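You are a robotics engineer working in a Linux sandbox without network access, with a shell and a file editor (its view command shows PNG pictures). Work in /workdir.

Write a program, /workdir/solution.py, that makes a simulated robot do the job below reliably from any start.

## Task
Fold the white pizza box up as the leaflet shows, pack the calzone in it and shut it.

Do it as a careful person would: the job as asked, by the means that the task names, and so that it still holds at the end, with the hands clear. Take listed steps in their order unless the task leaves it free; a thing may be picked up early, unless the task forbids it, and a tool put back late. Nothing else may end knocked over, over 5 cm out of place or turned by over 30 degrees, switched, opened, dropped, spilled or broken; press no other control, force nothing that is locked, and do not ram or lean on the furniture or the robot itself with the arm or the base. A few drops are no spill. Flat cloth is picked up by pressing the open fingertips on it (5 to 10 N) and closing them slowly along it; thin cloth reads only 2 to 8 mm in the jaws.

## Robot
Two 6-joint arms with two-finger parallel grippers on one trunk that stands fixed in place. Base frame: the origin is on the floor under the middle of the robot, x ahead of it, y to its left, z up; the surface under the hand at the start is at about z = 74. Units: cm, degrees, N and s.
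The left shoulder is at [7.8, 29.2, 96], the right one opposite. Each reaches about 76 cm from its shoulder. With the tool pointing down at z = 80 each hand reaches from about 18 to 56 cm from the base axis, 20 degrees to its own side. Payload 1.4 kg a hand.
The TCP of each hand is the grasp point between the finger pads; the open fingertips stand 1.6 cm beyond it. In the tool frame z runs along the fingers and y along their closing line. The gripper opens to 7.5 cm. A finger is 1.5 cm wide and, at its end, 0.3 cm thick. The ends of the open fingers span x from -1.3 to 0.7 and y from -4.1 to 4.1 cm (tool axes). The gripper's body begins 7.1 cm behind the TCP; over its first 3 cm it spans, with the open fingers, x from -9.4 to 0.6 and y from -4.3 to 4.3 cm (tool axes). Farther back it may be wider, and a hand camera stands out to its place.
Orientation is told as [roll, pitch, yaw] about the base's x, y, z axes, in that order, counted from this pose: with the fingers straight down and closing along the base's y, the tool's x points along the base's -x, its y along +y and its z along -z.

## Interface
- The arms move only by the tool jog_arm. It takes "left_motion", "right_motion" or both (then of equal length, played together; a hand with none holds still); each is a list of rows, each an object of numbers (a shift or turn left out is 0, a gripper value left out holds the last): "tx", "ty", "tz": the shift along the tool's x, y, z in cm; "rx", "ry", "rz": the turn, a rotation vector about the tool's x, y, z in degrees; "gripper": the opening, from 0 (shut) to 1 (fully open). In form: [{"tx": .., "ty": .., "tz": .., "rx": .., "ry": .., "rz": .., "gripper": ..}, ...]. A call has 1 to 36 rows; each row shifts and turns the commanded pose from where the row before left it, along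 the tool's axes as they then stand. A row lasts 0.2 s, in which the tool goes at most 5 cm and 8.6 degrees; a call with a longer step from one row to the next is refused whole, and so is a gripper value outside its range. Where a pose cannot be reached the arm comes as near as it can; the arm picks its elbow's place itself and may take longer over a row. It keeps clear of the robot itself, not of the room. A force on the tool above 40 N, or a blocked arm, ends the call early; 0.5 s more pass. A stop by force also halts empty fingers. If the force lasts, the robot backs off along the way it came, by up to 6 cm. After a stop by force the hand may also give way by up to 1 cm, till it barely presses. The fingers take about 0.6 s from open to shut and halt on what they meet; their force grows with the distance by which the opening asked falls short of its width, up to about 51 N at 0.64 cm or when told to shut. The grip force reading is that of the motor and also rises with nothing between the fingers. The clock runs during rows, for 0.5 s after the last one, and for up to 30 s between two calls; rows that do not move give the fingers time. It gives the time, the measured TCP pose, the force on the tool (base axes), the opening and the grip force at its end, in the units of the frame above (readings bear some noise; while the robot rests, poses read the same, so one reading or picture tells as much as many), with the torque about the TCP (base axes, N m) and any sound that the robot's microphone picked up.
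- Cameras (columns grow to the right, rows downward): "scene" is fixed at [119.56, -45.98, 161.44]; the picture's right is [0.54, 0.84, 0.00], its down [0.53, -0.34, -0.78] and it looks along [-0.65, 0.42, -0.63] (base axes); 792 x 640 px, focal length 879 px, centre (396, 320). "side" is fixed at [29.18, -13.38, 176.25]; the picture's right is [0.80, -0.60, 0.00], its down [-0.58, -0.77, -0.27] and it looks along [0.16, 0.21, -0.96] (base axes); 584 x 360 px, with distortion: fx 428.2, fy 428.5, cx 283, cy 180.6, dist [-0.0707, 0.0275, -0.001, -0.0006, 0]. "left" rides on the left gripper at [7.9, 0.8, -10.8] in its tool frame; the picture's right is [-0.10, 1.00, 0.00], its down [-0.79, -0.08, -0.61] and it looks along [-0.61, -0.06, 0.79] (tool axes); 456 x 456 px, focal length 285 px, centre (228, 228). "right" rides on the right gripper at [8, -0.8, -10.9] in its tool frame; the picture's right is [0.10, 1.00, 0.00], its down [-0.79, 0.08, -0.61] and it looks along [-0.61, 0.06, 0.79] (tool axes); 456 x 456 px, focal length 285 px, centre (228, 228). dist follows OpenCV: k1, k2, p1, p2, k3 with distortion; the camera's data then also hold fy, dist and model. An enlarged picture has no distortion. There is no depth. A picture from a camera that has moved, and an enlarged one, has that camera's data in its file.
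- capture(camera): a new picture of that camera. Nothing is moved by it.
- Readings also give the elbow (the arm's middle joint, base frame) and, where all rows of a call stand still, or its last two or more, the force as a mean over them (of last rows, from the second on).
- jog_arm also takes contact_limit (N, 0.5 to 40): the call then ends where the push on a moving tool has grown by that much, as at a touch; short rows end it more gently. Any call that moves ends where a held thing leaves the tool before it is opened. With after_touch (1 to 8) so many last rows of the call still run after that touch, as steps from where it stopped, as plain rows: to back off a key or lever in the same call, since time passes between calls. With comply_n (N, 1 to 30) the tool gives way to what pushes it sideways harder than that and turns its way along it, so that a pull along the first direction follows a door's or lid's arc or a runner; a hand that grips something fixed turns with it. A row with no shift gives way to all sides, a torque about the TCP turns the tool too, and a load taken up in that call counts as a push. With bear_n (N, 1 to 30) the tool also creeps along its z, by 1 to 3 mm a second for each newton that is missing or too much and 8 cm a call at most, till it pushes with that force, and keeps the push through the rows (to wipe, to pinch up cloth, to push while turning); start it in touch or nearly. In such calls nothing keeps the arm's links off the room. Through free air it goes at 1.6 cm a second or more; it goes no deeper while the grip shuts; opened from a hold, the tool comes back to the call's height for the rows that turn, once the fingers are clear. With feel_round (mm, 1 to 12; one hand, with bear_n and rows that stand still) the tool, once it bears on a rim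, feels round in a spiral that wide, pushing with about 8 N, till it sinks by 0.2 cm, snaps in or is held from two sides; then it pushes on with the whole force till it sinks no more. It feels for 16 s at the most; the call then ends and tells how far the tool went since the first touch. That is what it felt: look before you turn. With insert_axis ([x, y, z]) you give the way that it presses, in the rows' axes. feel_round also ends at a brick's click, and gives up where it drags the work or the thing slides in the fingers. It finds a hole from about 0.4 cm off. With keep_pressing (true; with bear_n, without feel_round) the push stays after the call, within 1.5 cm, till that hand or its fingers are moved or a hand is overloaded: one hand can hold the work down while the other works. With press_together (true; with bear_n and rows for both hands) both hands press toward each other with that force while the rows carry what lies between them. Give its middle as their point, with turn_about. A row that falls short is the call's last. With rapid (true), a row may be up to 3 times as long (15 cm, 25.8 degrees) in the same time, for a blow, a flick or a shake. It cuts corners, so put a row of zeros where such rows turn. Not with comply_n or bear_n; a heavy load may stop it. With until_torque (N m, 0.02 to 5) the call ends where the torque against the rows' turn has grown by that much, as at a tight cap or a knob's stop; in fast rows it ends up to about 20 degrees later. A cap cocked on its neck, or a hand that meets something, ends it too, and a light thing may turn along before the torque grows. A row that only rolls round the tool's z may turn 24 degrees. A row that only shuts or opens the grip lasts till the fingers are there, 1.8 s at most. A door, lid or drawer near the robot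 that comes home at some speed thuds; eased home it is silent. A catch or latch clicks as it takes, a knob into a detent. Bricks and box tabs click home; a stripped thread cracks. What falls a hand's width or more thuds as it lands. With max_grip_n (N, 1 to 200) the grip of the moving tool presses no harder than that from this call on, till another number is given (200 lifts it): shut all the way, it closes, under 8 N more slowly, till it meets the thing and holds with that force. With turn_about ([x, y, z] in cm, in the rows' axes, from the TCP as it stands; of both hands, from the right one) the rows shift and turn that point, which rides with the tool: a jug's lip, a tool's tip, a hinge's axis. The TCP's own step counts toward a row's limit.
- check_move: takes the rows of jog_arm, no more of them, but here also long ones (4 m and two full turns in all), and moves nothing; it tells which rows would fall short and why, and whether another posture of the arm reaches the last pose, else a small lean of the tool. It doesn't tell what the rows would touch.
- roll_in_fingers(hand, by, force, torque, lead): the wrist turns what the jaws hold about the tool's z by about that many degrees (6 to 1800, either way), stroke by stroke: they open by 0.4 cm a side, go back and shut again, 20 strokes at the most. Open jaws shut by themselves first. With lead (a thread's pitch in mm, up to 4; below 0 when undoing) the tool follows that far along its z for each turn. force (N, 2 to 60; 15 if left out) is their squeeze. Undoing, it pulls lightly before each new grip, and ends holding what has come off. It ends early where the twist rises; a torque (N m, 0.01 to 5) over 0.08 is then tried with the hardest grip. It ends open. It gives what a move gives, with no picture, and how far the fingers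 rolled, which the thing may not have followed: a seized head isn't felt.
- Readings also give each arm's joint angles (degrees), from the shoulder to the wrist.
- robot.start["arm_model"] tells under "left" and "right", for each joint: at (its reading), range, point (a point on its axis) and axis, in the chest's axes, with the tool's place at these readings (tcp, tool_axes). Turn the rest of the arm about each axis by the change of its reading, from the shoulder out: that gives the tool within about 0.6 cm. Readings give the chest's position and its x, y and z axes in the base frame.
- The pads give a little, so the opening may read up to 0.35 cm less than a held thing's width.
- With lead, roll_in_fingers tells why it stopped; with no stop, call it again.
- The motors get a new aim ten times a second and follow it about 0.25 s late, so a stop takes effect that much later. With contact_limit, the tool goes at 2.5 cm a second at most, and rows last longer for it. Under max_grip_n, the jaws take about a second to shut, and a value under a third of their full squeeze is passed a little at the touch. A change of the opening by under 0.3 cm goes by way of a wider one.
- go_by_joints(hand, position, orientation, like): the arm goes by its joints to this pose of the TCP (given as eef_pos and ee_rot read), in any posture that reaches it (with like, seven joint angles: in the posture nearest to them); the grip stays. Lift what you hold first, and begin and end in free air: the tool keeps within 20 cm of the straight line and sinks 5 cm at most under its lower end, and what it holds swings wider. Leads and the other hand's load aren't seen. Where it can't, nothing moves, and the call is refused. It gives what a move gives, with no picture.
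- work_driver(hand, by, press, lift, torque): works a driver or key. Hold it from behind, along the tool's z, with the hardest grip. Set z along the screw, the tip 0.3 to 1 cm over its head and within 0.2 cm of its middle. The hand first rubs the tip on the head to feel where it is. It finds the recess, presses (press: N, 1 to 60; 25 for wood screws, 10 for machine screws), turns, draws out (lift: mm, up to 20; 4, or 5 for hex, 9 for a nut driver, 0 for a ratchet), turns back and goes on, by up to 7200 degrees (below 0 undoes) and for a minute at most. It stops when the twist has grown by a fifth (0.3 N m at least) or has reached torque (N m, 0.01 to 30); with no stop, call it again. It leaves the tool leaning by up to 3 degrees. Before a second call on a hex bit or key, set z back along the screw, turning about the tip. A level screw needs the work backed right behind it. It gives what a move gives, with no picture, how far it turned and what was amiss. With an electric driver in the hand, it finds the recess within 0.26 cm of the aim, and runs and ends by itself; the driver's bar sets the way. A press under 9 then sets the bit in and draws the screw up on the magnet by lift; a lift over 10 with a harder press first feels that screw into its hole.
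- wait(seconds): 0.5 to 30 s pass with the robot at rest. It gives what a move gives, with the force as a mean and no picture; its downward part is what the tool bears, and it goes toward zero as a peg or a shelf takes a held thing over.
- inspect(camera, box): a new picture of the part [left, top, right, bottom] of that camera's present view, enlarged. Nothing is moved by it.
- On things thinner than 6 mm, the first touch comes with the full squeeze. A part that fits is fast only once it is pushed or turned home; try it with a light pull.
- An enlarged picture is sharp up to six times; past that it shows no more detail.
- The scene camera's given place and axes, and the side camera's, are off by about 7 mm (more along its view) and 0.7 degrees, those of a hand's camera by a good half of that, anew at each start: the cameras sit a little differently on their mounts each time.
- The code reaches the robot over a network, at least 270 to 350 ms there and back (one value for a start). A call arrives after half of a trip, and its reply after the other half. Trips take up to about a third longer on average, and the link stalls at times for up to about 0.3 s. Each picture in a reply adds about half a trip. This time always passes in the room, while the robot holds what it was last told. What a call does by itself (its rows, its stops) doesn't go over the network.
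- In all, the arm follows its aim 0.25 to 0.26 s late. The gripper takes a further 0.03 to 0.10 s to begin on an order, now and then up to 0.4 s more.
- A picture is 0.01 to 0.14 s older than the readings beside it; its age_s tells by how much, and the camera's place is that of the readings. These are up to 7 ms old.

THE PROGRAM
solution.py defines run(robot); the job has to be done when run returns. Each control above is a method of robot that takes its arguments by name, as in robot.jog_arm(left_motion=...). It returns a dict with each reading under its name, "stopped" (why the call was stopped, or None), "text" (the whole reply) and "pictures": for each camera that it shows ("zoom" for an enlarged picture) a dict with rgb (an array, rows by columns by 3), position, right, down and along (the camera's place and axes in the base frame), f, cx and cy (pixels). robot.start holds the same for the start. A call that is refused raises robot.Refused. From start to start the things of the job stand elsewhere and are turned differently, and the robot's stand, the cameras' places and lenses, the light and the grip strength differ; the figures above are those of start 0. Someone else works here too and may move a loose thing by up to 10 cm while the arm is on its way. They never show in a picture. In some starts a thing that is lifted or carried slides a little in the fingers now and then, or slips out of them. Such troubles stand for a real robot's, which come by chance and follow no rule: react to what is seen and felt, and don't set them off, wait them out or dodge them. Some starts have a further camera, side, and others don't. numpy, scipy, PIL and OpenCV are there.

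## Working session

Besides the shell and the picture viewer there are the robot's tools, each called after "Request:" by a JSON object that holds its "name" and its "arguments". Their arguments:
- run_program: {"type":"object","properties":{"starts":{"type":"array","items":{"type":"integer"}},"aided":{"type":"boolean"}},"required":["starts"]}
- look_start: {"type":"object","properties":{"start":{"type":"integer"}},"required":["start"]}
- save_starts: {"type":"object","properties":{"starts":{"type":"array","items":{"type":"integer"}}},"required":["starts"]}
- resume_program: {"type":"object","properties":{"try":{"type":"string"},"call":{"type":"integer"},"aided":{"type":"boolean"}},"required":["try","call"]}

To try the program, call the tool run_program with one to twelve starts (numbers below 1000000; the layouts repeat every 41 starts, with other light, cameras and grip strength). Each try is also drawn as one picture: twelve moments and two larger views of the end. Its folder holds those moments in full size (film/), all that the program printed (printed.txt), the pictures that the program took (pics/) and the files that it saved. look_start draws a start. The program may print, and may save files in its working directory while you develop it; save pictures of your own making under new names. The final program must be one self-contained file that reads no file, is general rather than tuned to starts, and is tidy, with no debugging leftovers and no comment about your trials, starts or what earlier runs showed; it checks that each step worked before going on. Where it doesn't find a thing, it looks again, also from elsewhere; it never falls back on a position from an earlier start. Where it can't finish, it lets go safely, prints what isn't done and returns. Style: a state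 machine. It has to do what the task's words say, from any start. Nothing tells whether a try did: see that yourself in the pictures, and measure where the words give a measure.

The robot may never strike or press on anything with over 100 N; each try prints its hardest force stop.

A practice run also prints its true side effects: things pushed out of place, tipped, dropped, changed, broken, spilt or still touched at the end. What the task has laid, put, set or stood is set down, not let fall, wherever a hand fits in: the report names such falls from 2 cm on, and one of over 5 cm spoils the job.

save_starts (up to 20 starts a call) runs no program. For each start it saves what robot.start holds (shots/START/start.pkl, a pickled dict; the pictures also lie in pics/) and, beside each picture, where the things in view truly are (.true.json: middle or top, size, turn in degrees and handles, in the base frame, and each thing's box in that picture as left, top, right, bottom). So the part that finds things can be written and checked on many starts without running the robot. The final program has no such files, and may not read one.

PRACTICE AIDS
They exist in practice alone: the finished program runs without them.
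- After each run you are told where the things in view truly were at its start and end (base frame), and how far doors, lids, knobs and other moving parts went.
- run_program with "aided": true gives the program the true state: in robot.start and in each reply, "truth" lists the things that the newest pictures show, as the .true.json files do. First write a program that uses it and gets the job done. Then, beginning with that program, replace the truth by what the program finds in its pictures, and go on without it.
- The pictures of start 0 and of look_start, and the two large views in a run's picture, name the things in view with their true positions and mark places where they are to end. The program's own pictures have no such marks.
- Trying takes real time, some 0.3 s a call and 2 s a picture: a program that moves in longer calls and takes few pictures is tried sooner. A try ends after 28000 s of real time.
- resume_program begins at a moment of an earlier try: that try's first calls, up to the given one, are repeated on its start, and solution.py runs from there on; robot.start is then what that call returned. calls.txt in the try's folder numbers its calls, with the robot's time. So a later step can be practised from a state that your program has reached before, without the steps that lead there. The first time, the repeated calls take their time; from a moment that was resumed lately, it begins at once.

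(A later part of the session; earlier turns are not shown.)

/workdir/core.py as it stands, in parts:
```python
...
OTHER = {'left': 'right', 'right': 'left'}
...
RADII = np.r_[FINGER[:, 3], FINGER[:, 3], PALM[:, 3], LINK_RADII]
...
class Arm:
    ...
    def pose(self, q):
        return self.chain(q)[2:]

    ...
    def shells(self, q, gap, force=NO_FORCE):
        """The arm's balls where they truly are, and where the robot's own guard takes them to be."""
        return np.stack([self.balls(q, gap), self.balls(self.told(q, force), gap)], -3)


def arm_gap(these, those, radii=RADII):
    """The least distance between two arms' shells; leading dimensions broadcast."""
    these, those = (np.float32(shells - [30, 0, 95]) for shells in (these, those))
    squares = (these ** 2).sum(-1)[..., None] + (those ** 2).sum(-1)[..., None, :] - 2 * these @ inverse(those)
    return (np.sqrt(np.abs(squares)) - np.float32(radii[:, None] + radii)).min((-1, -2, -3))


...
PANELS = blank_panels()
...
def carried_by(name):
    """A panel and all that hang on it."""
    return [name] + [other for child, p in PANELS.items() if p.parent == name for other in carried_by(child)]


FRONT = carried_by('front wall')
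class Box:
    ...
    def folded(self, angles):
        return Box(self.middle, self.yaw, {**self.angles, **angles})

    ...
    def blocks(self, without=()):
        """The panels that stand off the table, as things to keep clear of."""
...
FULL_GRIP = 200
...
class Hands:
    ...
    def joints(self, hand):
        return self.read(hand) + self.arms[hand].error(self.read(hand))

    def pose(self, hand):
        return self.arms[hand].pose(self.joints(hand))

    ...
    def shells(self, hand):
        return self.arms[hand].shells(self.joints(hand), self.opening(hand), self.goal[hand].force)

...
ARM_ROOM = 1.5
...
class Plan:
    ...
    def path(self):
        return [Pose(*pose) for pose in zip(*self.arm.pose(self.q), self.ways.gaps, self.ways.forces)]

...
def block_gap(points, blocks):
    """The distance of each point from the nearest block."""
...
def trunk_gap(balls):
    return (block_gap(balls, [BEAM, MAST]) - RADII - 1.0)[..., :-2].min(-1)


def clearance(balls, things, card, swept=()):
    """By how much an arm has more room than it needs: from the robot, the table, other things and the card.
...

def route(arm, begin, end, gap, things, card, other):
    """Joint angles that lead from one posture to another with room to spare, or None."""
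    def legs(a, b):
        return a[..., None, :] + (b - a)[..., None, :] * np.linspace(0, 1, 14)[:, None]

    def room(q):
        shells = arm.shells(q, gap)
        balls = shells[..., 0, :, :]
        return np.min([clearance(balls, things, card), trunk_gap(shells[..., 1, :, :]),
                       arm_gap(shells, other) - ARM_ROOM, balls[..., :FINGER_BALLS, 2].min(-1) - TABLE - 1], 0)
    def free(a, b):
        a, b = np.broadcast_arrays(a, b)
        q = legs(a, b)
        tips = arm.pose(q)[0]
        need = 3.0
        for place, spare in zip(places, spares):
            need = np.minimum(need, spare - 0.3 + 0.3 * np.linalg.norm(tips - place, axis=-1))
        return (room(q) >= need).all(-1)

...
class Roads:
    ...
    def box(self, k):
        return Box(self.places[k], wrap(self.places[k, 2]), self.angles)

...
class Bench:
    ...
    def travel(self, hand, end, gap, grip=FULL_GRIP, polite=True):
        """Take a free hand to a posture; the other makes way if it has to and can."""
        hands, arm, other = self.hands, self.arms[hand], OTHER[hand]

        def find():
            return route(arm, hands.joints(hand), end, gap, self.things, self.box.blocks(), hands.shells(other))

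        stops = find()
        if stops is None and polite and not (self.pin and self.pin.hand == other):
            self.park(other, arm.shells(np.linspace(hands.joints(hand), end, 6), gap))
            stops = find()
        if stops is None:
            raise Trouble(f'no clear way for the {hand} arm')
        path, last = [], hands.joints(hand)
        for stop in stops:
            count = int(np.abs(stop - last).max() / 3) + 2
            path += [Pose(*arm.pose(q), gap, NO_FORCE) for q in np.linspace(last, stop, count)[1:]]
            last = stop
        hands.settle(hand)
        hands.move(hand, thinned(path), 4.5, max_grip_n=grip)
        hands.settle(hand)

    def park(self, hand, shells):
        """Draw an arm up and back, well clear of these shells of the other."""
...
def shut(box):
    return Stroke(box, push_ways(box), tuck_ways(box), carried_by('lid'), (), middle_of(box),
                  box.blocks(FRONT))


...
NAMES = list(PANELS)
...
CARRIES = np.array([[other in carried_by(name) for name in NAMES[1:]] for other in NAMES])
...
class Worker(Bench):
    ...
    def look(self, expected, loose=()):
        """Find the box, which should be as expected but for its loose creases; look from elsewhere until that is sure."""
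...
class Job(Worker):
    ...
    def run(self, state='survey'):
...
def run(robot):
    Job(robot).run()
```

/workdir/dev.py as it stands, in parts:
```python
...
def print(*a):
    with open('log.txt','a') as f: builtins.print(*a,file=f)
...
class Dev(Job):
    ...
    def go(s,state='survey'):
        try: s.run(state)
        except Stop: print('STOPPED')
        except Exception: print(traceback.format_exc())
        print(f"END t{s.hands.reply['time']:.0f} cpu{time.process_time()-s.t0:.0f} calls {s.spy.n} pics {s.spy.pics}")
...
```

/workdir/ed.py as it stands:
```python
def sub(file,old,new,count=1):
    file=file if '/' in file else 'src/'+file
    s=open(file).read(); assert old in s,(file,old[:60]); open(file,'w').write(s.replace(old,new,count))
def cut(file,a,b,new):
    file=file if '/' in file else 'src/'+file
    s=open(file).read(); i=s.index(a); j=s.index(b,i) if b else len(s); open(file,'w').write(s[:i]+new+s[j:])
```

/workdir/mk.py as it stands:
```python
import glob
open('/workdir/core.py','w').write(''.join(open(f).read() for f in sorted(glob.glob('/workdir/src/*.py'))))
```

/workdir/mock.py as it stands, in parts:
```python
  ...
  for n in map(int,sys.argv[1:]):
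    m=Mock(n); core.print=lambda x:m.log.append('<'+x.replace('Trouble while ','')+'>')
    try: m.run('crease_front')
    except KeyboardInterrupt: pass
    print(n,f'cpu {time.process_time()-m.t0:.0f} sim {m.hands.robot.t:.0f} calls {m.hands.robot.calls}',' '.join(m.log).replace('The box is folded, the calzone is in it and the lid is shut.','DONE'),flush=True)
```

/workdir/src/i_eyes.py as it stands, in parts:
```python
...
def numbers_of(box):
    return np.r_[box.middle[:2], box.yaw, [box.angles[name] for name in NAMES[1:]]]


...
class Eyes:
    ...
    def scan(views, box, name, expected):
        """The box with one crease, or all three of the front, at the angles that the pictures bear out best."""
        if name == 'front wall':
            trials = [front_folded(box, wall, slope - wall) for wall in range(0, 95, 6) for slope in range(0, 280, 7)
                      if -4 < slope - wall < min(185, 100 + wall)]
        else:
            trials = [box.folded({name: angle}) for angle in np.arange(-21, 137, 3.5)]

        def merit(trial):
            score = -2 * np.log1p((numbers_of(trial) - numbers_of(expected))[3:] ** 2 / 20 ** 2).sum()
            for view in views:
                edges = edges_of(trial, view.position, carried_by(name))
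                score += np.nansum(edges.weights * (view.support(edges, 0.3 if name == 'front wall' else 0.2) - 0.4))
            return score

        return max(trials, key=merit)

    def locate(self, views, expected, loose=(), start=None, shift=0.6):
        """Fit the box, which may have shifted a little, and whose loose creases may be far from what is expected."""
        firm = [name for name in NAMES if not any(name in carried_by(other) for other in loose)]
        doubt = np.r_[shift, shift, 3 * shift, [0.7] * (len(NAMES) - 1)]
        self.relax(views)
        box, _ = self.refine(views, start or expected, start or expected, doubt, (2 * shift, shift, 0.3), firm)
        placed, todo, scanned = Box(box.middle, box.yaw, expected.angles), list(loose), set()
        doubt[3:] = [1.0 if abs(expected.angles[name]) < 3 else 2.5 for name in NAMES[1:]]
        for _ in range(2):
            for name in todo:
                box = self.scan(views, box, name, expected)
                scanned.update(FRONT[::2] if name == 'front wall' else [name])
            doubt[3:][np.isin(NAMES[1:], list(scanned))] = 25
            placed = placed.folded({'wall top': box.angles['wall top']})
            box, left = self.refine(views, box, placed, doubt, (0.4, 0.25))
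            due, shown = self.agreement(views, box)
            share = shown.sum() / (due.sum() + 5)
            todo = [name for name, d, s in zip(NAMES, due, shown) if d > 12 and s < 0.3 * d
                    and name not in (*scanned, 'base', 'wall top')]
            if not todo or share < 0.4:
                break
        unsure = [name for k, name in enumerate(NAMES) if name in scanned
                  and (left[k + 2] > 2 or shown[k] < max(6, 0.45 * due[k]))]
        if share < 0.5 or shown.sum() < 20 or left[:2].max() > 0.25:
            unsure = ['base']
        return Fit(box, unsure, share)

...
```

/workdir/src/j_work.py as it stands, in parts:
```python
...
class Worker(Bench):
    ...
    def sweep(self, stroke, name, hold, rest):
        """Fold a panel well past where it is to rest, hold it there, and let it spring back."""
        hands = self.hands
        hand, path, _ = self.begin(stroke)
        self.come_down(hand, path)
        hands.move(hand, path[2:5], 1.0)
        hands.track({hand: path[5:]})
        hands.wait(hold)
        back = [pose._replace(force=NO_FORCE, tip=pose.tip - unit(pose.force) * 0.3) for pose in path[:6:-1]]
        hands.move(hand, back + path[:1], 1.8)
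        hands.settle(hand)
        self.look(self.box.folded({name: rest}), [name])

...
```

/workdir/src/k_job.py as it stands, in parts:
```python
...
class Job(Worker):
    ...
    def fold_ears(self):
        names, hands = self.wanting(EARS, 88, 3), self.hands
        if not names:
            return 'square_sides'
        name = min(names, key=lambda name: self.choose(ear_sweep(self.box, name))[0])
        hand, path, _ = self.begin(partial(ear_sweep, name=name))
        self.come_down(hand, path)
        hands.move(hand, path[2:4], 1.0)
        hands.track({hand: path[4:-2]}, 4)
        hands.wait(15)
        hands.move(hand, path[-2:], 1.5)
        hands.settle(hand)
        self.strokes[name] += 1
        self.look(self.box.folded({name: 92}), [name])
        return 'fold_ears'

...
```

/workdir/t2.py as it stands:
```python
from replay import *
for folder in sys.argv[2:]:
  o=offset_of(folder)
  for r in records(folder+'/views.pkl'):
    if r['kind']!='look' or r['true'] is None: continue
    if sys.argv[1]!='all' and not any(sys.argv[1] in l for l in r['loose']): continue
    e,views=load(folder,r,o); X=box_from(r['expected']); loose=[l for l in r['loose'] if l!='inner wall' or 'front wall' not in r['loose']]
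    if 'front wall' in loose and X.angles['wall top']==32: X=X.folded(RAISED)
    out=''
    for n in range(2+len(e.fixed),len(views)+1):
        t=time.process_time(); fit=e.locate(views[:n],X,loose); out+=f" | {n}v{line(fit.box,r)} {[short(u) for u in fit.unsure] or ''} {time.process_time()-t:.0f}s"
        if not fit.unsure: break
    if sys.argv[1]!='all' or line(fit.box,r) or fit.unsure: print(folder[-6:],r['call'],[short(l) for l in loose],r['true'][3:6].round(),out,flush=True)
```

```bash
cd /workdir; python3 - <<'E'
from ed import *
cut('i_eyes.py',"        unsure = [name for k, name","        if share < 0.5 or",'''        due, shown = due[1:] @ CARRIES[1:], shown[1:] @ CARRIES[1:]
        unsure = [name for k, name in enumerate(NAMES[1:]) if name in scanned
                  and (left[k + 3] > 2.2 + 2 * (name in FRONT) or shown[k] < max(6, 0.45 * due[k]))]
''')
sub('i_eyes.py',"""            share = shown.sum() / (due.sum() + 5)
""","""            share, count = shown.sum() / (due.sum() + 5), shown.sum()
""")
sub('i_eyes.py',"share < 0.5 or shown.sum() < 20","share < 0.5 or count < 20")
sub('k_job.py',"self.look(self.box.folded({name: 92}), [name])","self.look(self.box.folded({name: 92}), [PANELS[name].parent, name])")
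sub('./t2.py',"    out=''\n","    out=''\n    if loose and 'ear' in loose[0]: loose=[PANELS[loose[0]].parent]+loose\n")
E
python3 mk.py; nproc; for n in 42 46 52 63 82 94; do python3 t2.py all runs/074_start$n > /tmp/o$n.txt 2>&1 & done; wait; cat /tmp/o{42,46,52,63,82,94}.txt | cut -c1-220
```

```text
2
tart42 62 [] [0. 0. 0.]  | 4v[ -2.08  -1.49 -13.26] ['b'] 0s | 5v[ -2.1   -1.52 -13.09] ['b'] 0s | 6v[ -2.08  -1.54 -13.07] ['b'] 0s
tart42 112 [] [ 0.  0. 24.]  | 4v ls-12  0s
tart42 164 ['ls'] [ 0.  0. 23.]  | 4v lfe+9 ['lbe'] 0s | 5v lfe+9 lbe+9  0s
tart42 175 ['rs'] [ 0.  0. 23.]  | 4v lfe+9 lbe+9  0s
tart42 185 ['rs'] [ 0.  0. 23.]  | 4v lbe+9  0s
tart42 220 ['rs'] [ 0.  0. 23.]  | 4v lbe+9  0s
tart42 249 ['rs', 'rbe'] [ 0.  0. 23.]  | 4v lbe+9  0s
tart42 279 ['ls', 'lfe'] [-0.  0. 23.]  | 4v lbe+9  0s
tart42 312 ['rs', 'rfe'] [ 0.  0. 23.]  | 4v lbe+9  0s
tart42 316 [] [ 0.  0. 23.]  | 4v lbe+9  0s
tart42 320 [] [ 0.  0. 23.]  | 4v lbe+9  0s
tart42 324 [] [ 0.  0. 23.]  | 4v lbe+9  0s
tart42 328 [] [ 0.  0. 23.]  | 4v lbe+9  0s
tart46 136 ['ls'] [-0.  2. 22.]  | 4v lbe+13  0s
tart46 327 [] [ 0.  2. 21.]  | 4v[ 2.59 -2.23  0.77] rfe+15 ['b'] 0s | 5v[ 2.54 -2.19  0.98] rfe+15 ['b'] 0s | 6v[ 2.54 -2.19  0.93] rfe+15 ['b'] 0s
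tart46 520 ['fw'] [55.  5. 72.]  | 4v rs-11  1s
tart52 98 [] [ 0.  0. 25.]  | 4v[ 0.57  0.23 38.69] ['b'] 0s | 5v[ 0.45  0.22 39.07] ['b'] 0s | 6v[ 0.65  0.14 37.89] ['b'] 0s
tart52 118 [] [ 0.  0. 25.]  | 4v[-0.12  0.39 14.16] ['b'] 0s | 5v[-0.24  0.42 13.99] ['b'] 0s | 6v[-0.11  0.4  14.16] ['b'] 0s
tart52 139 [] [ 0.  0. 25.]  | 4v[ 0.91 -0.86 20.33] ['b'] 0s | 5v[ 0.98 -0.81 19.92] ['b'] 0s | 6v[ 0.95 -0.81 19.99] ['b'] 0s
tart52 227 ['ls'] [ 0.  0. 25.]  | 4v lfe+7 lbe+8  0s
tart52 237 [] [ 0.  0. 25.]  | 4v lfe+7 lbe+8  0s
tart52 247 ['rs'] [ 0.  0. 25.]  | 4v lfe+7 lbe+8  0s
tart52 259 ['rs'] [ 0.  0. 25.]  | 4v lbe+8 ['lfe'] 0s | 5v lbe+8  0s
tart52 290 ['rs'] [ 0.  0. 25.]  | 4v lbe+8  0s
tart52 324 ['ls'] [ 0.  0. 25.]  | 4v lbe+14  0s
tart52 561 ['fw'] [59.  1. 27.]  | 4v ls+5  1s
tart52 616 ['fw'] [50. 12. 93.]  | 4v ls-7  1s
tart52 706 ['fw'] [56. 12. 93.]  | 4v ls-13 lfe+6 rs-7  1s
tart52 840 ['fw'] [28. 12. 92.]  | 4v rfe-11  1s
tart63 413 ['fw'] [54. 34. 72.]  | 4v ls-7  1s
tart63 471 ['fw'] [53. 34. 72.]  | 4v rfe-6 ['rfe'] 1s | 5v rfe-7 ['rfe'] 2s | 6v rfe-6  2s
tart82 200 ['rs'] [ 0. -0. 25.]  | 4v rfe+11 rbe+12  0s
tart82 324 ['ls', 'lbe'] [ 0.  0. 25.]  | 4v[ 0.58 -0.15 -0.15] ['lbe'] 0s
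tart82 426 ['fw'] [44.  1. 48.]  | 4v iw-6 ['iw'] 1s | 5v iw-6  1s
tart82 480 ['fw'] [52. 34. 72.]  | 4v lfe-8 ['lfe'] 1s | 5v[ 0.54 -0.1  -0.26] rs-5  1s
tart82 606 ['fw'] [52. 34. 72.]  | 4v[ 0.52 -0.06  0.  ]  1s
tart82 670 ['fw'] [52. 34. 72.]  | 4v[ 0.53 -0.12  0.07]  1s
tart94 124 [] [-0.  5. 20.]  | 4v[ 1.08 -1.17 22.03] ['b'] 0s | 5v[ 1.11 -1.09 23.04] ['b'] 0s | 6v[ 1.11 -1.09 22.79] ['b'] 0s
tart94 149 [] [-0.  6. 20.]  | 4v[ 1.18 -0.25 19.1 ] ['b'] 0s | 5v[ 1.22 -0.2  18.76] ['b'] 0s | 6v[ 1.16 -0.26 18.59] ['b'] 0s
tart94 168 [] [ 0.  6. 20.]  | 4v[1.39 0.68 9.22] ['b'] 0s | 5v[ 1.28  0.28 11.58] ['b'] 0s | 6v[ 1.19  0.13 12.11] ['b'] 0s
tart94 193 [] [-0.  6. 20.]  | 4v[-0.54  0.74 10.56] ['b'] 0s | 5v[-0.13  0.64 11.83] ['b'] 0s | 6v[-0.14  0.52 10.89] ['b'] 0s
tart94 289 ['rs'] [ 0.  6. 20.]  | 4v rbe+17  0s
tart94 884 ['fw'] [14. 32. 50.]  | 4v iw-5 rfe+17  1s
tart94 919 [] [21. 41. 65.]  | 4v rfe-16  0s
```

```bash
cd /workdir; python3 - <<'E'
from ed import *
sub('j_work.py',"self.look(self.box.folded({name: rest}), [name])","self.look(self.box.folded({name: rest}), carried_by(name))")
sub('i_eyes.py',"np.arange(-21, 137, 3.5)","np.arange(-35, 137, 3.5)")
E
python3 mk.py; cat > t3.py <<'E'
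from mock import *
import traceback
class M(Mock):
    def recover(s): raise KeyboardInterrupt
    def travel(s,hand,end,gap,grip=FULL_GRIP,polite=True):
        try: super().travel(hand,end,gap,grip,polite)
        except Trouble:
            h=s.hands; arm=s.arms[hand]; o=h.shells(OTHER[hand])
            print([f.name for f in traceback.extract_stack()][-5:],hand,'pin',s.pin and s.pin.hand,'box',numbers_of(s.box)[:3],'other',h.joints(OTHER[hand]).round())
            for q in (h.joints(hand),end):
                sh=arm.shells(q,gap); b=sh[0]
                print('  ',q.round(),arm.pose(q)[0].round(),'things %.1f card %.1f trunk %.1f arms %.1f all %.1f'%((block_gap(b,s.things)-1-RADII).min(),(block_gap(b,s.box.blocks())-RADII).min(),trunk_gap(sh[1]),arm_gap(sh,o)-ARM_ROOM,clearance(b,s.things,s.box.blocks())))
            raise
for n in map(int,sys.argv[1:]):
    m=M(n); core.print=lambda x:m.log.append('<'+x.replace('Trouble while ','')+'>')
    try: m.run('crease_front')
    except KeyboardInterrupt: pass
    print(n,' '.join(m.log).replace('The box is folded, the calzone is in it and the lid is shut.','DONE'),flush=True)
E
(python3 t3.py 1 7 > /tmp/a.txt 2>&1 &  python3 t3.py 13 26 > /tmp/b.txt 2>&1; wait); cat /tmp/a.txt /tmp/b.txt; sed -n 50,70p runs/074_start42/log.txt | cut -c1-200
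```

```text
1 [35,7,51 0s] S iw:1 [41,13,51 0s] S ls:0 ls:1 rs:0 rs:1 rs:3 [47,13,87 3s] Cl ls:2 [35,7,51 2s] Cl ls:2 [35,4,9 3s] Cl rs:2 fw:0 fw:2 lf:0 lf:4 [41,10,9 0s] Cl llw:1 [47,4,9 3s] Cl llw:2 [44,-5,27 0s] Cr rlw:0 rlw:1 bw:0 l:2 l:2 <DONE>
7 [34,10,54 0s] S iw:1 ls:0 ls:1 rs:0 rs:1 ls:2 rs:3 rs:4 [46,10,102 3s] Cl ls:2 [31,1,0 2s] Cl Cl fw:0 fw:1 lf:0 lf:3 [37,-5,0 0s] Cr llw:1 [37,-8,-18 2s] Cl llw:2 [37,1,18 0s] Cl rlw:1 rlw:3 bw:0 l:2 l:2 <DONE>
13 iw:1 [37,22,50 0s] S ls:0 ls:1 rs:0 [34,16,38 0s] Cl rs:1 ls:1 rs:3 [34,7,8 1s] Cl rs:2 [34,-5,-16 2s] Cr ls:1 fw:1 fw:1 lf:0 lf:1 [40,1,8 0s] Cr llw:1 [40,-5,-4 3s] Cl llw:3 [40,-5,20 0s] Cr rlw:0 rlw:1 bw:0 l:2 l:2 <DONE>
['carry', 'carry', 'make_way', 'park', 'travel'] right pin None box [30.8 15.5 63. ] other [-31.  32.  96.  54.  83.  30.]
   [ 70.  53.  61.  59. 109. -21.] [29. 11. 83.] things 24.1 card 5.2 trunk 4.9 arms 1.0 all 4.9
   [ -0. -22. 100.  70.  90.   0.] [ 31. -30. 107.] things 36.4 card 42.6 trunk 19.6 arms 31.3 all 7.0
26 iw:1 [31,16,63 0s] S ls:1 ls:1 rs:0 rs:1 rs:3 [37,16,51 0s] Cl <folding the ears in: no clear way for the right arm>
#220 t456 cpu18 FOLD_EARS
   aim 1v Elbe+9 r c0.7 z(0.3 0.2 -0.9) d(-0.1 0.2 -0.1)
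   aim 1v Elbe+9 l c1.8 z(-0.0 -0.3 -1.0) d(0.1 0.1 -0.0)
   look 4v Elbe+9 box(37.3 14.6 53.6) rs=74 rbe=92
#249 t510 cpu20 FOLD_EARS
   aim 1v Elbe+9 l c0.3 z(-0.1 -0.3 -0.9) d(-0.2 -0.0 0.0)
   aim 1v err(-0.1 -0.3 -0.4) Elbe+9 r c3.0 z(0.6 0.4 -0.7) d(-0.2 -0.3 -0.0)
   look 4v Eiw+4 Elbe+9 box(37.2 14.5 53.6) ls=78 lfe=94
#279 t566 cpu21 FOLD_EARS
   aim 3v Eiw+4 Elbe+9 r c1.1 z(0.3 -0.1 -0.9) d(0.0 0.2 0.0)
   aim 1v Elbe+9 l c2.8 z(-0.0 -0.3 -1.0) d(0.2 -0.2 -0.1)
   look 4v Eiw+4 Elbe+9 box(37.3 14.6 53.5) rs=77 rfe=92
#312 t628 cpu22 FOLD_EARS
   goal (43.3 14.6 89.5) 3s
   carry
Trouble while folding the ears in: no clear way for the right arm
#312 t628 cpu26 RECOVER
   look 4v Elbe+9 box(37.3 14.6 53.5) 
#316 t628 cpu26 FOLD_EARS
   goal (40.3 5.6 5.5) 4s
   carry
```

```bash
cd /workdir; python3 - <<'E'
from ed import *
sub('e_plan.py','''def route(arm, begin, end, gap, things, card, other):
    """Joint angles that lead from one posture to another with room to spare, or None."""''','''def route(arm, begin, end, gap, things, card, other, margin):
    """Joint angles that lead from one posture to another with this much room to spare, or None."""''')
sub('e_plan.py',"        need = 3.0\n","        need = margin\n")
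sub('e_plan.py',"spare - 0.3 + 0.3 * np.linalg.norm","spare - 0.3 + margin / 10 * np.linalg.norm")
cut('f_work.py',"        def find():","        if stops is None:\n",'''        def find(margin):
            return route(arm, hands.joints(hand), end, gap, self.things, self.box.blocks(), hands.shells(other), margin)

        stops = find(3.0)
        if stops is None and polite and not (self.pin and self.pin.hand == other):
            self.park(other, arm.shells(np.linspace(hands.joints(hand), end, 6), gap))
            stops = find(3.0)
        stops = stops or find(1.5) or find(0.3)
''')
E
python3 mk.py; rm -rf snap; mkdir snap; cp core.py mock.py off.py tools.py t3.py layouts.pkl snap/; cd snap; (nohup python3 t3.py 26 0 2 3 4 5 6 8 9 10 11 12 14 15 16 17 18 19 20 21 22 23 24 25 27 28 29 > /tmp/m1.txt 2>&1 &) ; cd ..; cat > solution.py <<'E'
import sys; sys.path.insert(0,'/workdir')
from dev import *
def run(robot):
    d=Dev(robot); d.FIX=True; d.LIMIT=2600; d.TROUBLES=4; d.SHARE=.6; d.go()
E
```

```text
(no output)
```

Request:
{"name": "run_program", "arguments": {"starts": [63,42,46,94], "aided": true}}

```text
start 63: the program ran to its end; ended at 1017 s after 502 calls; force stops 0; side effects: none; picture: runs/080_start63/film.png
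truly, at the start (base frame, cm): white pizza box middle [38.5, 2.6, 74.1], turned 48.0 degrees; calzone middle [62.6, -18.0, 76.7], turned -144.0 degrees; white pizza box inside top [38.4, 2.7, 74.3], turned 48.0 degrees; white pizza box back wall middle [29.8, 10.5, 74.1], turned to -0.0 degrees (shut 90.0, open 0.0); white pizza box left front ear middle [39.6, -13.7, 74.1], turned to -0.0 degrees (shut 90.0, open 0.0); white pizza box right back ear middle [37.4, 18.9, 74.1], turned to 0.0 degrees (shut 90.0, open 0.0); white pizza box lid middle [21.4, 18.1, 74.1], turned to 0.0 degrees (shut 90.0, open 0.0); white pizza box left back ear middle [22.2, 2.1, 74.1], turned to 0.0 degrees (shut 90.0, open 0.0); white pizza box right lid wing middle [28.1, 26.0, 74.1], turned to 0.0 degrees (shut 90.0, open 0.0); white pizza box right side middle [46.1, 11.0, 74.1], turned to 0.0 degrees (shut 90.0, open 0.0); white pizza box left side middle [30.9, -5.8, 74.1], turned to 0.0 degrees (shut 90.0, open 0.0); white pizza box left lid wing middle [14.2, 10.7, 74.1], turned to 0.0 degrees (shut 90.0, open 0.0); white pizza box wall top middle [49.5, -7.4, 74.1], turned to -0.0 degrees (shut 90.0, open 0.0); white pizza box front wall middle [47.3, -5.4, 74.1], turned to -0.0 degrees (shut 90.0, open 0.0); white pizza box inner wall middle [51.7, -9.3, 74.1], turned to -0.0 degrees (shut 90.0, open 0.0); white pizza box lid flap middle [13.4, 25.4, 74.1], turned to 0.0 degrees (shut 90.0, open 0.0)
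truly, at the end (base frame, cm): white pizza box middle [35.4, -3.2, 74.1], turned 5.0 degrees; calzone middle [62.6, -18.0, 76.7], turned -144.0 degrees; white pizza box inside top [35.4, -3.0, 74.3], turned 5.0 degrees; white pizza box inner wall middle [36.4, -16.3, 81.5], turned to 23.6 degrees (shut 90.0, open 0.0); white pizza box wall top middle [36.4, -15.8, 78.6], turned to 7.0 degrees (shut 90.0, open 0.0); white pizza box right back ear middle [40.3, 6.0, 76.7], turned to 91.3 degrees (shut 90.0, open 0.0); white pizza box front wall middle [36.3, -14.0, 76.2], turned to 51.5 degrees (shut 90.0, open 0.0); white pizza box left back ear middle [29.1, 5.0, 76.7], turned to 92.8 degrees (shut 90.0, open 0.0); white pizza box right side middle [44.0, -2.5, 76.8], turned to 91.6 degrees (shut 90.0, open 0.0); white pizza box left side middle [26.8, -3.9, 76.8], turned to 91.1 degrees (shut 90.0, open 0.0); white pizza box back wall middle [34.5, 8.6, 74.2], turned to 0.1 degrees (shut 90.0, open 0.0); white pizza box left front ear middle [30.4, -12.0, 76.7], turned to 98.0 degrees (shut 90.0, open 0.0); white pizza box right front ear middle [41.7, -11.4, 76.7], turned to 92.6 degrees (shut 90.0, open 0.0); white pizza box lid middle [33.6, 19.9, 74.2], turned to -0.1 degrees (shut 90.0, open 0.0); white pizza box right lid wing middle [43.8, 21.0, 74.2], turned to 0.2 degrees (shut 90.0, open 0.0); white pizza box left lid wing middle [23.3, 19.4, 74.2], turned to 0.1 degrees (shut 90.0, open 0.0)
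truly, parts that move: white pizza box back wall turns from 90 (shut) to 0 (open) degrees: -0 at the start, -6.3 to 2 on the way, 0.1 at the end; white pizza box left front ear turns from 90 (shut) to 0 (open) degrees: -0 at the start, -69.8 to 172 on the way, 98 at the end; white pizza box right back ear turns from 90 (shut) to 0 (open) degrees: 0 at the start, -62.9 to 153 on the way, 91.3 at the end; white pizza box lid turns from 90 (shut) to 0 (open) degrees: 0 at the start, -0.2 to 4.9 on the way, -0.1 at the end; white pizza box left back ear turns from 90 (shut) to 0 (open) degrees: 0 at the start, -69.8 to 156.6 on the way, 92.8 at the end; white pizza box right lid wing turns from 90 (shut) to 0 (open) degrees: 0 at the start, 0 to 0.3 on the way, 0.2 at the end; white pizza box right side turns from 90 (shut) to 0 (open) degrees: 0 at the start, 0 to 156.2 on the way, 91.6 at the end; white pizza box left side turns from 90 (shut) to 0 (open) degrees: 0 at the start, 0 to 158.2 on the way, 91.1 at the end

start 42: the program ran to its end; ended at 1109 s after 581 calls; force stops 0; side effects: none; picture: runs/080_start42/film.png
truly, at the start (base frame, cm): white pizza box middle [46.9, 19.1, 74.1], turned 75.0 degrees; calzone middle [69.1, -7.4, 76.7], turned 170.0 degrees; white pizza box inside top [46.7, 19.2, 74.3], turned 75.0 degrees; white pizza box right lid wing middle [26.9, 35.2, 74.1], turned to 0.0 degrees (shut 90.0, open 0.0); white pizza box right back ear middle [38.5, 33.1, 74.1], turned to 0.0 degrees (shut 90.0, open 0.0); white pizza box lid flap middle [14.1, 28.0, 74.1], turned to 0.0 degrees (shut 90.0, open 0.0); white pizza box lid middle [24.6, 25.2, 74.1], turned to 0.0 degrees (shut 90.0, open 0.0); white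 pizza box back wall middle [35.5, 22.2, 74.1], turned to -0.0 degrees (shut 90.0, open 0.0); white pizza box right side middle [49.9, 30.1, 74.1], turned to 0.0 degrees (shut 90.0, open 0.0); white pizza box left lid wing middle [21.5, 15.4, 74.1], turned to 0.0 degrees (shut 90.0, open 0.0)
truly, at the end (base frame, cm): white pizza box middle [30.8, 11.7, 74.1], turned -13.0 degrees; calzone middle [69.1, -7.4, 76.7], turned 170.0 degrees; white pizza box inside top [30.8, 11.8, 74.3], turned -13.0 degrees; white pizza box inner wall middle [28.5, 2.1, 79.8], turned to 70.6 degrees (shut 90.0, open 0.0); white pizza box left side middle [22.5, 13.7, 76.8], turned to 91.9 degrees (shut 90.0, open 0.0); white pizza box left front ear middle [23.3, 4.4, 76.7], turned to 90.8 degrees (shut 90.0, open 0.0); white pizza box wall top middle [27.9, -0.3, 78.7], turned to 40.1 degrees (shut 90.0, open 0.0); white pizza box left back ear middle [27.2, 21.2, 76.7], turned to 96.6 degrees (shut 90.0, open 0.0); white pizza box front wall middle [28.3, 1.2, 76.3], turned to 52.6 degrees (shut 90.0, open 0.0); white pizza box right front ear middle [34.2, 1.9, 76.7], turned to 91.8 degrees (shut 90.0, open 0.0); white pizza box right side middle [39.1, 9.7, 76.8], turned to 91.9 degrees (shut 90.0, open 0.0); white pizza box right back ear middle [38.3, 18.9, 76.7], turned to 90.5 degrees (shut 90.0, open 0.0); white pizza box back wall middle [33.5, 23.2, 74.2], turned to 0.1 degrees (shut 90.0, open 0.0); white pizza box lid middle [36.1, 34.2, 74.2], turned to -0.2 degrees (shut 90.0, open 0.0); white pizza box left lid wing middle [26.2, 36.9, 74.2], turned to 0.4 degrees (shut 90.0, open 0.0); white pizza box right lid wing middle [46.2, 32.1, 74.2], turned to 0.2 degrees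 (shut 90.0, open 0.0)
truly, parts that move: white pizza box right lid wing turns from 90 (shut) to 0 (open) degrees: 0 at the start, 0 to 0.4 on the way, 0.2 at the end; white pizza box right back ear turns from 90 (shut) to 0 (open) degrees: 0 at the start, -65.9 to 152.2 on the way, 90.5 at the end; white pizza box lid flap turns from 90 (shut) to 0 (open) degrees: 0 at the start, 0 to 0.2 on the way, 0.2 at the end; white pizza box lid turns from 90 (shut) to 0 (open) degrees: 0 at the start, -0.4 to 9.9 on the way, -0.2 at the end; white pizza box back wall turns from 90 (shut) to 0 (open) degrees: -0 at the start, -12.7 to 0.3 on the way, 0.1 at the end; white pizza box right side turns from 90 (shut) to 0 (open) degrees: 0 at the start, 0 to 157 on the way, 91.9 at the end; white pizza box left lid wing turns from 90 (shut) to 0 (open) degrees: 0 at the start, 0 to 0.7 on the way, 0.4 at the end; white pizza box left back ear turns from 90 (shut) to 0 (open) degrees: 0 at the start, -73.3 to 161.6 on the way, 96.6 at the end

start 46: the program ran to its end; ended at 1141 s after 568 calls; force stops 0; side effects: none; picture: runs/080_start46/film.png
truly, at the start (base frame, cm): white pizza box middle [29.2, 7.2, 74.1], turned 46.0 degrees; calzone middle [66.6, -18.5, 76.7], turned 19.0 degrees; white pizza box inside top [29.1, 7.3, 74.3], turned 46.0 degrees; white pizza box right side middle [37.1, 15.3, 74.1], turned to 0.0 degrees (shut 90.0, open 0.0); white pizza box right back ear middle [28.7, 23.5, 74.1], turned to 0.0 degrees (shut 90.0, open 0.0); white pizza box left front ear middle [29.7, -9.1, 74.1], turned to -0.0 degrees (shut 90.0, open 0.0); white pizza box inner wall middle [41.9, -5.2, 74.1], turned to -0.0 degrees (shut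 90.0, open 0.0); white pizza box wall top middle [39.8, -3.2, 74.1], turned to -0.0 degrees (shut 90.0, open 0.0); white pizza box right front ear middle [45.5, 7.0, 74.1], turned to -0.0 degrees (shut 90.0, open 0.0); white pizza box back wall middle [20.8, 15.5, 74.1], turned to -0.0 degrees (shut 90.0, open 0.0); pizza box leaflet middle [57.9, 22.4, 87.3], turned -42.0 degrees; white pizza box front wall middle [37.7, -1.1, 74.1], turned to -0.0 degrees (shut 90.0, open 0.0); white pizza box right lid wing middle [19.6, 31.0, 74.1], turned to 0.0 degrees (shut 90.0, open 0.0); white pizza box left side middle [21.3, -0.9, 74.1], turned to 0.0 degrees (shut 90.0, open 0.0); white pizza box lid middle [12.7, 23.4, 74.1], turned to 0.0 degrees (shut 90.0, open 0.0); white pizza box left back ear middle [12.9, 7.3, 74.1], turned to 0.0 degrees (shut 90.0, open 0.0)
truly, at the end (base frame, cm): white pizza box middle [29.7, -10.8, 74.1], turned 4.0 degrees; calzone middle [66.6, -18.5, 76.7], turned 19.0 degrees; white pizza box inside top [29.7, -10.6, 74.3], turned 4.0 degrees; white pizza box inner wall middle [30.3, -20.8, 80.5], turned to 36.6 degrees (shut 90.0, open 0.0); white pizza box right back ear middle [34.8, -1.4, 76.7], turned to 85.3 degrees (shut 90.0, open 0.0); white pizza box left front ear middle [24.6, -20.0, 76.8], turned to 89.3 degrees (shut 90.0, open 0.0); white pizza box wall top middle [30.5, -23.0, 78.7], turned to 57.0 degrees (shut 90.0, open 0.0); white pizza box right side middle [38.3, -10.2, 76.8], turned to 91.3 degrees (shut 90.0, open 0.0); white pizza box front wall middle [30.4, -21.5, 76.3], turned to 52.2 degrees (shut 90.0, open 0.0); white pizza box back wall middle [29.0, 1.0, 74.2], turned to 0.1 degrees (shut 90.0,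 open 0.0); white pizza box left back ear middle [23.5, -2.4, 76.8], turned to 92.4 degrees (shut 90.0, open 0.0); white pizza box left side middle [21.1, -11.3, 76.8], turned to 90.5 degrees (shut 90.0, open 0.0); white pizza box right front ear middle [35.9, -19.2, 76.7], turned to 89.4 degrees (shut 90.0, open 0.0); white pizza box lid middle [28.3, 12.3, 74.2], turned to -0.2 degrees (shut 90.0, open 0.0); white pizza box right lid wing middle [38.5, 13.3, 74.2], turned to 0.1 degrees (shut 90.0, open 0.0); white pizza box left lid wing middle [18.0, 12.0, 74.2], turned to 0.4 degrees (shut 90.0, open 0.0)
truly, parts that move: white pizza box right side turns from 90 (shut) to 0 (open) degrees: 0 at the start, 0 to 156.8 on the way, 91.3 at the end; white pizza box right back ear turns from 90 (shut) to 0 (open) degrees: 0 at the start, -64.8 to 156.7 on the way, 85.3 at the end; white pizza box left front ear turns from 90 (shut) to 0 (open) degrees: -0 at the start, -43.7 to 153.3 on the way, 89.3 at the end; white pizza box inner wall turns from 90 (shut) to 0 (open) degrees: -0 at the start, -0.6 to 66.3 on the way, 36.6 at the end; white pizza box wall top turns from 90 (shut) to 0 (open) degrees: -0 at the start, -0 to 96.9 on the way, 57 at the end; white pizza box right front ear turns from 90 (shut) to 0 (open) degrees: -0 at the start, -65.1 to 154.1 on the way, 89.4 at the end; white pizza box back wall turns from 90 (shut) to 0 (open) degrees: -0 at the start, -3.5 to 0.2 on the way, 0.1 at the end; white pizza box front wall turns from 90 (shut) to 0 (open) degrees: -0 at the start, -0.8 to 90.6 on the way, 52.2 at the end

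start 94: the program ran to its end; ended at 1170 s after 568 calls; force stops 0; side effects: none; picture: runs/080_start94/film.png
truly, at the start (base frame, cm): white pizza box middle [33.7, 8.3, 74.1], turned 21.0 degrees; calzone middle [60.5, -4.8, 76.7], turned -93.0 degrees; white pizza box inside top [33.7, 8.4, 74.3], turned 21.0 degrees; white pizza box back wall middle [29.5, 19.3, 74.1], turned to -0.0 degrees (shut 90.0, open 0.0); white pizza box left back ear middle [19.0, 15.3, 74.1], turned to 0.0 degrees (shut 90.0, open 0.0); white pizza box lid middle [25.6, 29.9, 74.1], turned to 0.0 degrees (shut 90.0, open 0.0); white pizza box right back ear middle [40.1, 23.3, 74.1], turned to 0.0 degrees (shut 90.0, open 0.0); white pizza box left lid wing middle [15.8, 26.6, 74.1], turned to 0.0 degrees (shut 90.0, open 0.0); white pizza box left side middle [23.1, 4.3, 74.1], turned to -0.0 degrees (shut 90.0, open 0.0); white pizza box right lid wing middle [35.0, 33.9, 74.1], turned to 0.0 degrees (shut 90.0, open 0.0); white pizza box right side middle [44.3, 12.3, 74.1], turned to 0.0 degrees (shut 90.0, open 0.0); white pizza box lid flap middle [21.7, 40.1, 74.1], turned to 0.0 degrees (shut 90.0, open 0.0); white pizza box front wall middle [37.9, -2.8, 74.1], turned to -0.0 degrees (shut 90.0, open 0.0); white pizza box left front ear middle [27.3, -6.7, 74.1], turned to -0.0 degrees (shut 90.0, open 0.0); pizza box leaflet middle [54.4, 37.7, 87.3], turned -47.0 degrees; white pizza box wall top middle [38.9, -5.6, 74.1], turned to -0.0 degrees (shut 90.0, open 0.0)
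truly, at the end (base frame, cm): white pizza box middle [38.4, -8.3, 74.1], turned -6.0 degrees; calzone middle [60.5, -4.8, 76.7], turned -93.0 degrees; white pizza box inside top [38.4, -8.1, 74.3], turned -6.0 degrees; white pizza box left back ear middle [33.6, 0.9, 76.8], turned to 94.0 degrees (shut 90.0, open 0.0); white pizza box right back ear middle [44.8, -0.6, 76.7], turned to 100.3 degrees (shut 90.0, open 0.0); white pizza box left side middle [29.8, -7.4, 76.8], turned to 90.8 degrees (shut 90.0, open 0.0); white pizza box right side middle [46.9, -9.1, 76.8], turned to 91.9 degrees (shut 90.0, open 0.0); white pizza box back wall middle [39.5, 3.5, 74.2], turned to 0.1 degrees (shut 90.0, open 0.0); white pizza box inner wall middle [37.3, -18.4, 80.0], turned to 77.7 degrees (shut 90.0, open 0.0); white pizza box left front ear middle [31.8, -16.5, 76.8], turned to 89.1 degrees (shut 90.0, open 0.0); white pizza box right front ear middle [43.1, -17.7, 76.7], turned to 89.2 degrees (shut 90.0, open 0.0); white pizza box front wall middle [37.3, -19.0, 76.3], turned to 52.2 degrees (shut 90.0, open 0.0); white pizza box wall top middle [37.1, -20.7, 78.7], turned to 26.9 degrees (shut 90.0, open 0.0); white pizza box lid middle [40.7, 14.7, 74.2], turned to -0.1 degrees (shut 90.0, open 0.0); white pizza box left lid wing middle [30.5, 16.1, 74.2], turned to 0.2 degrees (shut 90.0, open 0.0); serving board middle [60.4, -4.8, 74.6], turned 177.0 degrees
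truly, parts that move: white pizza box back wall turns from 90 (shut) to 0 (open) degrees: -0 at the start, -0.7 to 0.2 on the way, 0.1 at the end; white pizza box left back ear turns from 90 (shut) to 0 (open) degrees: 0 at the start, -40.7 to 157.6 on the way, 94 at the end; white pizza box lid turns from 90 (shut) to 0 (open) degrees: 0 at the start, -0.2 to 0.2 on the way, -0.1 at the end; white pizza box right back ear turns from 90 (shut) to 0 (open) degrees: 0 at the start, -75.9 to 168.1 on the way, 100.3 at the end; white pizza box left lid wing turns from 90 (shut) to 0 (open) degrees: 0 at the start, 0 to 0.3 on the way, 0.2 at the end; white pizza box left side turns from 90 (shut) to 0 (open) degrees: -0 at the start, -0 to 150.7 on the way, 90.8 at the end; white pizza box right lid wing turns from 90 (shut) to 0 (open) degrees: 0 at the start, 0 to 0.3 on the way, 0.1 at the end; white pizza box right side turns from 90 (shut) to 0 (open) degrees: 0 at the start, 0 to 160.1 on the way, 91.9 at the end
```

```bash
cd /workdir; cat /tmp/m1.txt | cut -c1-330
```

```text
26 iw:1 [31,16,63 0s] S ls:1 ls:1 rs:0 rs:1 rs:3 [37,16,51 0s] Cl rs:3 ls:4 [43,12,57 1s] Cl ls:7 [31,4,9 1s] Cl fw:0 fw:1 [31,-2,-3 0s] Cr lf:0 lf:1 [31,-8,-15 0s] Cr llw:2 [31,-8,-39 1s] Cr llw:1 rlw:4 [31,-8,-15 1s] Cr rlw:3 bw:0 l:3 l:3 <DONE>
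0 [29,15,58 0s] S iw:1 ls:2 ls:1 rs:0 rs:1 ls:3 [32,9,22 1s] Cl rs:1 rs:4 [38,-9,-2 1s] Cl ls:2 fw:1 fw:2 lf:0 lf:1 llw:1 [35,-9,-20 2s] Cr llw:2 [38,-9,16 0s] Cr rlw:0 rlw:1 bw:0 l:2 l:2 <DONE>
2 iw:0 ls:0 [38,5,40 2s] S ls:1 rs:0 rs:1 ls:1 rs:2 [32,-1,16 2s] Cl rs:2 [38,-10,-2 2s] Cr ls:2 fw:1 fw:2 lf:0 lf:1 llw:1 [44,-16,-2 2s] Cr llw:1 [44,-16,22 0s] Cr rlw:0 rlw:1 bw:0 l:2 l:2 <DONE>
3 iw:2 [20,21,80 1s] S ls:18 ls:2 [28,12,68 0s] Cr rs:0 rs:1 ls:5 rs:17 [44,6,80 1s] Cr ls:3 rs:3 <raising the front wall: there is no place for the box where the arms reach it>
4 iw:1 [49,29,-37 0s] S ls:1 [49,17,-13 4s] S ls:1 [46,38,-55 1s] Cl rs:0 [40,32,-55 1s] Cl rs:1 rs:2 [40,20,-55 2s] Cl ls:2 [43,14,11 2s] Cl rs:2 ls:2 [43,8,-25 2s] Cl fw:1 fw:1 lf:1 [40,-4,-25 2s] Cl lf:3 [40,17,-37 1s] Cl llw:3 [40,-1,-25 7s] Cl llw:2 [46,5,35 0s] Cl rlw:0 [64,5,83 1s] Cl rlw:1 [55,8,101 1s] Cl bw:1 [49,8,137
5 iw:0 [35,7,58 0s] S ls:0 ls:1 rs:0 [35,-5,34 0s] Cr rs:1 ls:1 rs:2 [32,-11,4 1s] Cr rs:2 [38,-17,4 1s] Cr ls:3 [32,-11,4 1s] Cr fw:0 fw:1 lf:0 lf:1 [38,-17,4 0s] Cr llw:1 [44,-23,4 1s] Cr llw:1 [41,-20,22 0s] Cr rlw:0 rlw:2 [41,-14,10 1s] Cr bw:0 l:2 l:2 <DONE>
6 [31,13,51 0s] S iw:1 ls:2 ls:2 rs:0 rs:1 ls:2 rs:3 rs:5 [34,-5,-15 2s] Cl ls:2 fw:1 fw:0 lf:0 lf:1 [40,1,9 0s] Cr llw:1 [37,-8,-9 4s] Cr llw:3 [40,-2,27 0s] Cr rlw:0 rlw:1 bw:0 l:2 l:2 <DONE>
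8 iw:0 [32,8,48 0s] S ls:1 ls:1 rs:0 rs:1 ls:2 rs:3 rs:4 [47,14,102 2s] Cl ls:2 [32,-1,-180 2s] Cr fw:0 fw:1 [32,17,-168 0s] Cl lf:0 lf:0 [32,17,168 0s] Cl llw:0 llw:3 [38,17,-180 0s] Cl rlw:1 [32,23,-156 2s] Cl rlw:1 bw:0 l:3 l:3 <DONE>
9 [51,24,3 0s] S iw:1 [51,24,51 0s] S ls:1 ls:2 [48,18,63 0s] Cl rs:1 rs:4 [48,6,87 3s] Cl rs:3 ls:3 [42,15,3 2s] Cl Cl ls:1 [42,12,-15 2s] Cl rs:2 [42,6,-27 1s] Cl fw:1 fw:0 lf:1 [39,-6,-27 1s] Cl lf:2 [39,18,-27 0s] Cl llw:2 [48,3,3 8s] Cl llw:2 [48,6,33 0s] Cl rlw:2 [57,9,51 1s] Cl rlw:3 [51,9,39 2s] Cl bw:2 l:3 l:3 <DONE>
10 iw:4 ls:2 ls:1 rs:0 rs:2 [21,20,62 2s] Cl ls:2 rs:7 [39,20,98 1s] Cl ls:3 [30,23,56 1s] Cl rs:7 <raising the front wall: there is no place for the box where the arms reach it>
11 iw:0 [49,19,31 0s] S ls:1 ls:1 [43,19,43 0s] Cl rs:0 rs:3 rs:3 [43,13,7 4s] Cl ls:2 ls:1 [37,13,-5 2s] Cl rs:2 [37,7,-17 0s] Cl fw:1 fw:0 lf:0 [37,-5,-17 1s] Cl lf:1 [37,13,-29 0s] Cl llw:2 [43,1,-17 6s] Cl llw:2 [43,1,31 0s] Cl rlw:0 [49,1,43 0s] Cr rlw:1 bw:1 [43,1,31 2s] Cr l:2 l:2 <DONE>
12 iw:0 [34,14,33 0s] S ls:2 [34,14,57 2s] S ls:1 rs:0 rs:2 rs:3 rs:4 ls:5 [40,-10,-3 1s] Cr ls:2 fw:1 fw:2 lf:0 lf:1 llw:3 llw:2 [40,-10,21 0s] Cr rlw:0 rlw:1 bw:0 l:2 l:2 <DONE>
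14 iw:1 [39,7,57 0s] S ls:0 ls:1 rs:0 rs:1 rs:3 [48,-5,15 4s] Cr ls:2 ls:2 [42,-5,3 2s] Cr rs:3 [36,-5,-9 1s] Cr fw:0 fw:1 lf:0 lf:1 llw:3 llw:3 [36,-5,15 0s] Cr rlw:1 rlw:2 bw:0 <packing the calzone: there is no place for the box where the arms reach it>
15 iw:4 [46,16,44 0s] S ls:0 ls:1 rs:4 rs:3 rs:4 [46,16,20 2s] Cl ls:3 ls:2 [43,16,-22 2s] Cl rs:2 fw:1 fw:1 [43,10,-10 0s] Cl lf:0 [40,-2,-10 2s] Cl lf:2 [40,16,-22 0s] Cl llw:3 [40,4,-22 6s] Cl llw:3 [46,1,32 0s] Cr rlw:0 [52,7,32 1s] Cl rlw:5 bw:1 l:3 l:3 <DONE>
16 iw:0 [35,22,-29 0s] S ls:0 ls:3 rs:5 rs:2 ls:2 rs:2 rs:3 [35,10,19 6s] Cl ls:1 [35,10,-5 1s] Cl fw:0 fw:1 lf:0 [35,-2,-5 3s] Cl lf:1 llw:1 [32,-5,-23 3s] Cr llw:2 [38,-2,19 0s] Cr rlw:1 rlw:1 bw:0 l:2 l:2 <DONE>
17 iw:1 [27,18,79 0s] S ls:1 ls:1 rs:0 rs:2 [36,18,73 1s] Cl ls:5 rs:6 [36,21,55 0s] Cl rs:18 <folding the ears in: there is no place for the box where the arms reach it>
18 iw:0 [43,18,-42 0s] S ls:1 ls:2 rs:4 rs:1 ls:2 rs:2 [43,18,6 7s] Cl ls:2 rs:4 [37,12,-18 4s] Cl fw:1 fw:0 lf:0 [46,3,24 4s] Cl lf:2 [58,9,36 0s] Cl llw:1 llw:1 [58,3,48 0s] Cl rlw:0 rlw:2 bw:4 [52,9,24 5s] Cl l:2 l:2 <DONE>
19 iw:1 ls:0 ls:3 [33,14,21 0s] Cl rs:0 rs:3 ls:2 rs:2 rs:5 [36,-4,-3 2s] Cl ls:2 fw:0 fw:1 lf:0 lf:1 llw:1 [36,-10,-15 2s] Cl llw:2 [39,-4,21 0s] Cr rlw:0 rlw:2 bw:0 l:2 l:2 <DONE>
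20 iw:4 ls:2 ls:2 rs:0 rs:3 rs:8 rs:8 [36,6,26 2s] Cl ls:1 [30,9,-28 2s] Cl ls:2 [30,6,-10 1s] Cl fw:1 fw:1 lf:0 lf:5 [33,9,-28 0s] Cl llw:1 [72,-27,50 2s] Cl Cr llw:3 [63,-21,62 0s] Cr rlw:2 rlw:1 [51,-9,56 3s] Cr bw:0 [42,-6,26 2s] Cr l:2 l:2 <DONE>
21 [39,6,53 0s] S iw:2 [39,12,41 0s] S ls:0 ls:1 rs:0 rs:1 ls:2 rs:3 [33,12,5 4s] Cl rs:2 [33,12,-19 1s] Cl ls:1 fw:1 fw:1 lf:0 [36,0,5 3s] Cr lf:1 [42,0,17 0s] Cl llw:1 [54,6,29 4s] Cl llw:1 [48,6,41 0s] Cl rlw:0 rlw:1 bw:1 l:3 l:3 <DONE>
22 iw:1 [38,9,60 0s] S ls:0 ls:1 rs:0 rs:1 rs:3 [32,-3,24 2s] Cl rs:2 ls:1 [32,-6,-18 2s] Cr ls:1 [32,-3,0 1s] Cr fw:0 fw:1 lf:0 lf:1 [38,-9,0 0s] Cr llw:1 [42,-12,-18 2s] Cr llw:2 [38,-9,24 0s] Cr rlw:0 rlw:1 bw:0 l:2 l:2 <DONE>
23 iw:0 [32,14,33 0s] S ls:2 [32,14,57 2s] S ls:1 rs:0 rs:1 rs:3 ls:3 rs:4 [32,-10,-21 2s] Cr ls:1 fw:1 fw:2 lf:0 lf:1 llw:3 llw:2 rlw:5 [32,-10,3 0s] Cr rlw:2 bw:0 l:1 l:1 <DONE>
24 iw:1 ls:0 [39,7,29 1s] S ls:1 rs:0 rs:1 ls:1 rs:2 [39,-5,5 3s] Cr rs:2 ls:3 [33,-5,-7 1s] Cr fw:0 fw:1 lf:0 lf:1 llw:5 [39,-5,-19 4s] Cr llw:2 [39,-11,17 0s] Cr rlw:0 rlw:1 [39,-5,5 1s] Cr bw:0 l:2 l:2 <DONE>
25 iw:1 ls:0 ls:3 rs:0 rs:1 ls:2 rs:2 [33,8,7 3s] Cl rs:2 [33,8,-17 1s] Cl ls:1 fw:1 fw:1 lf:0 [39,-1,7 2s] Cr lf:1 llw:1 [39,-4,-11 4s] Cl llw:4 [36,-1,19 0s] Cl rlw:1 rlw:2 [36,5,7 1s] Cl bw:0 l:1 l:1 <DONE>
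27 [24,15,57 0s] S iw:1 [30,15,69 0s] S ls:1 ls:1 rs:0 rs:1 rs:4 [33,15,27 1s] Cl ls:2 rs:3 [39,18,63 1s] Cl ls:11 [30,12,15 1s] Cl fw:0 fw:3 [30,3,9 0s] Cl lf:2 lf:4 [30,-3,-27 0s] Cr llw:4 llw:2 [33,3,9 0s] Cr rlw:10 [30,0,-9 0s] Cr rlw:4 bw:0 [30,6,3 0s] Cr l:2 l:2 <DONE>
28 [30,14,63 0s] S iw:2 [30,20,75 0s] S ls:1 ls:1 rs:0 rs:2 [36,23,87 1s] Cl rs:4 ls:5 <folding the ears in: there is no place for the box where the arms reach it>
29 iw:1 ls:0 ls:1 rs:0 rs:1 ls:1 rs:3 rs:5 [37,-9,-11 2s] Cl ls:1 fw:1 fw:1 lf:0 lf:1 [37,-3,1 0s] Cr llw:1 [31,-9,-23 3s] Cr llw:1 rlw:5 [31,-9,1 1s] Cr rlw:2 bw:0 l:2 l:2 <DONE>
```

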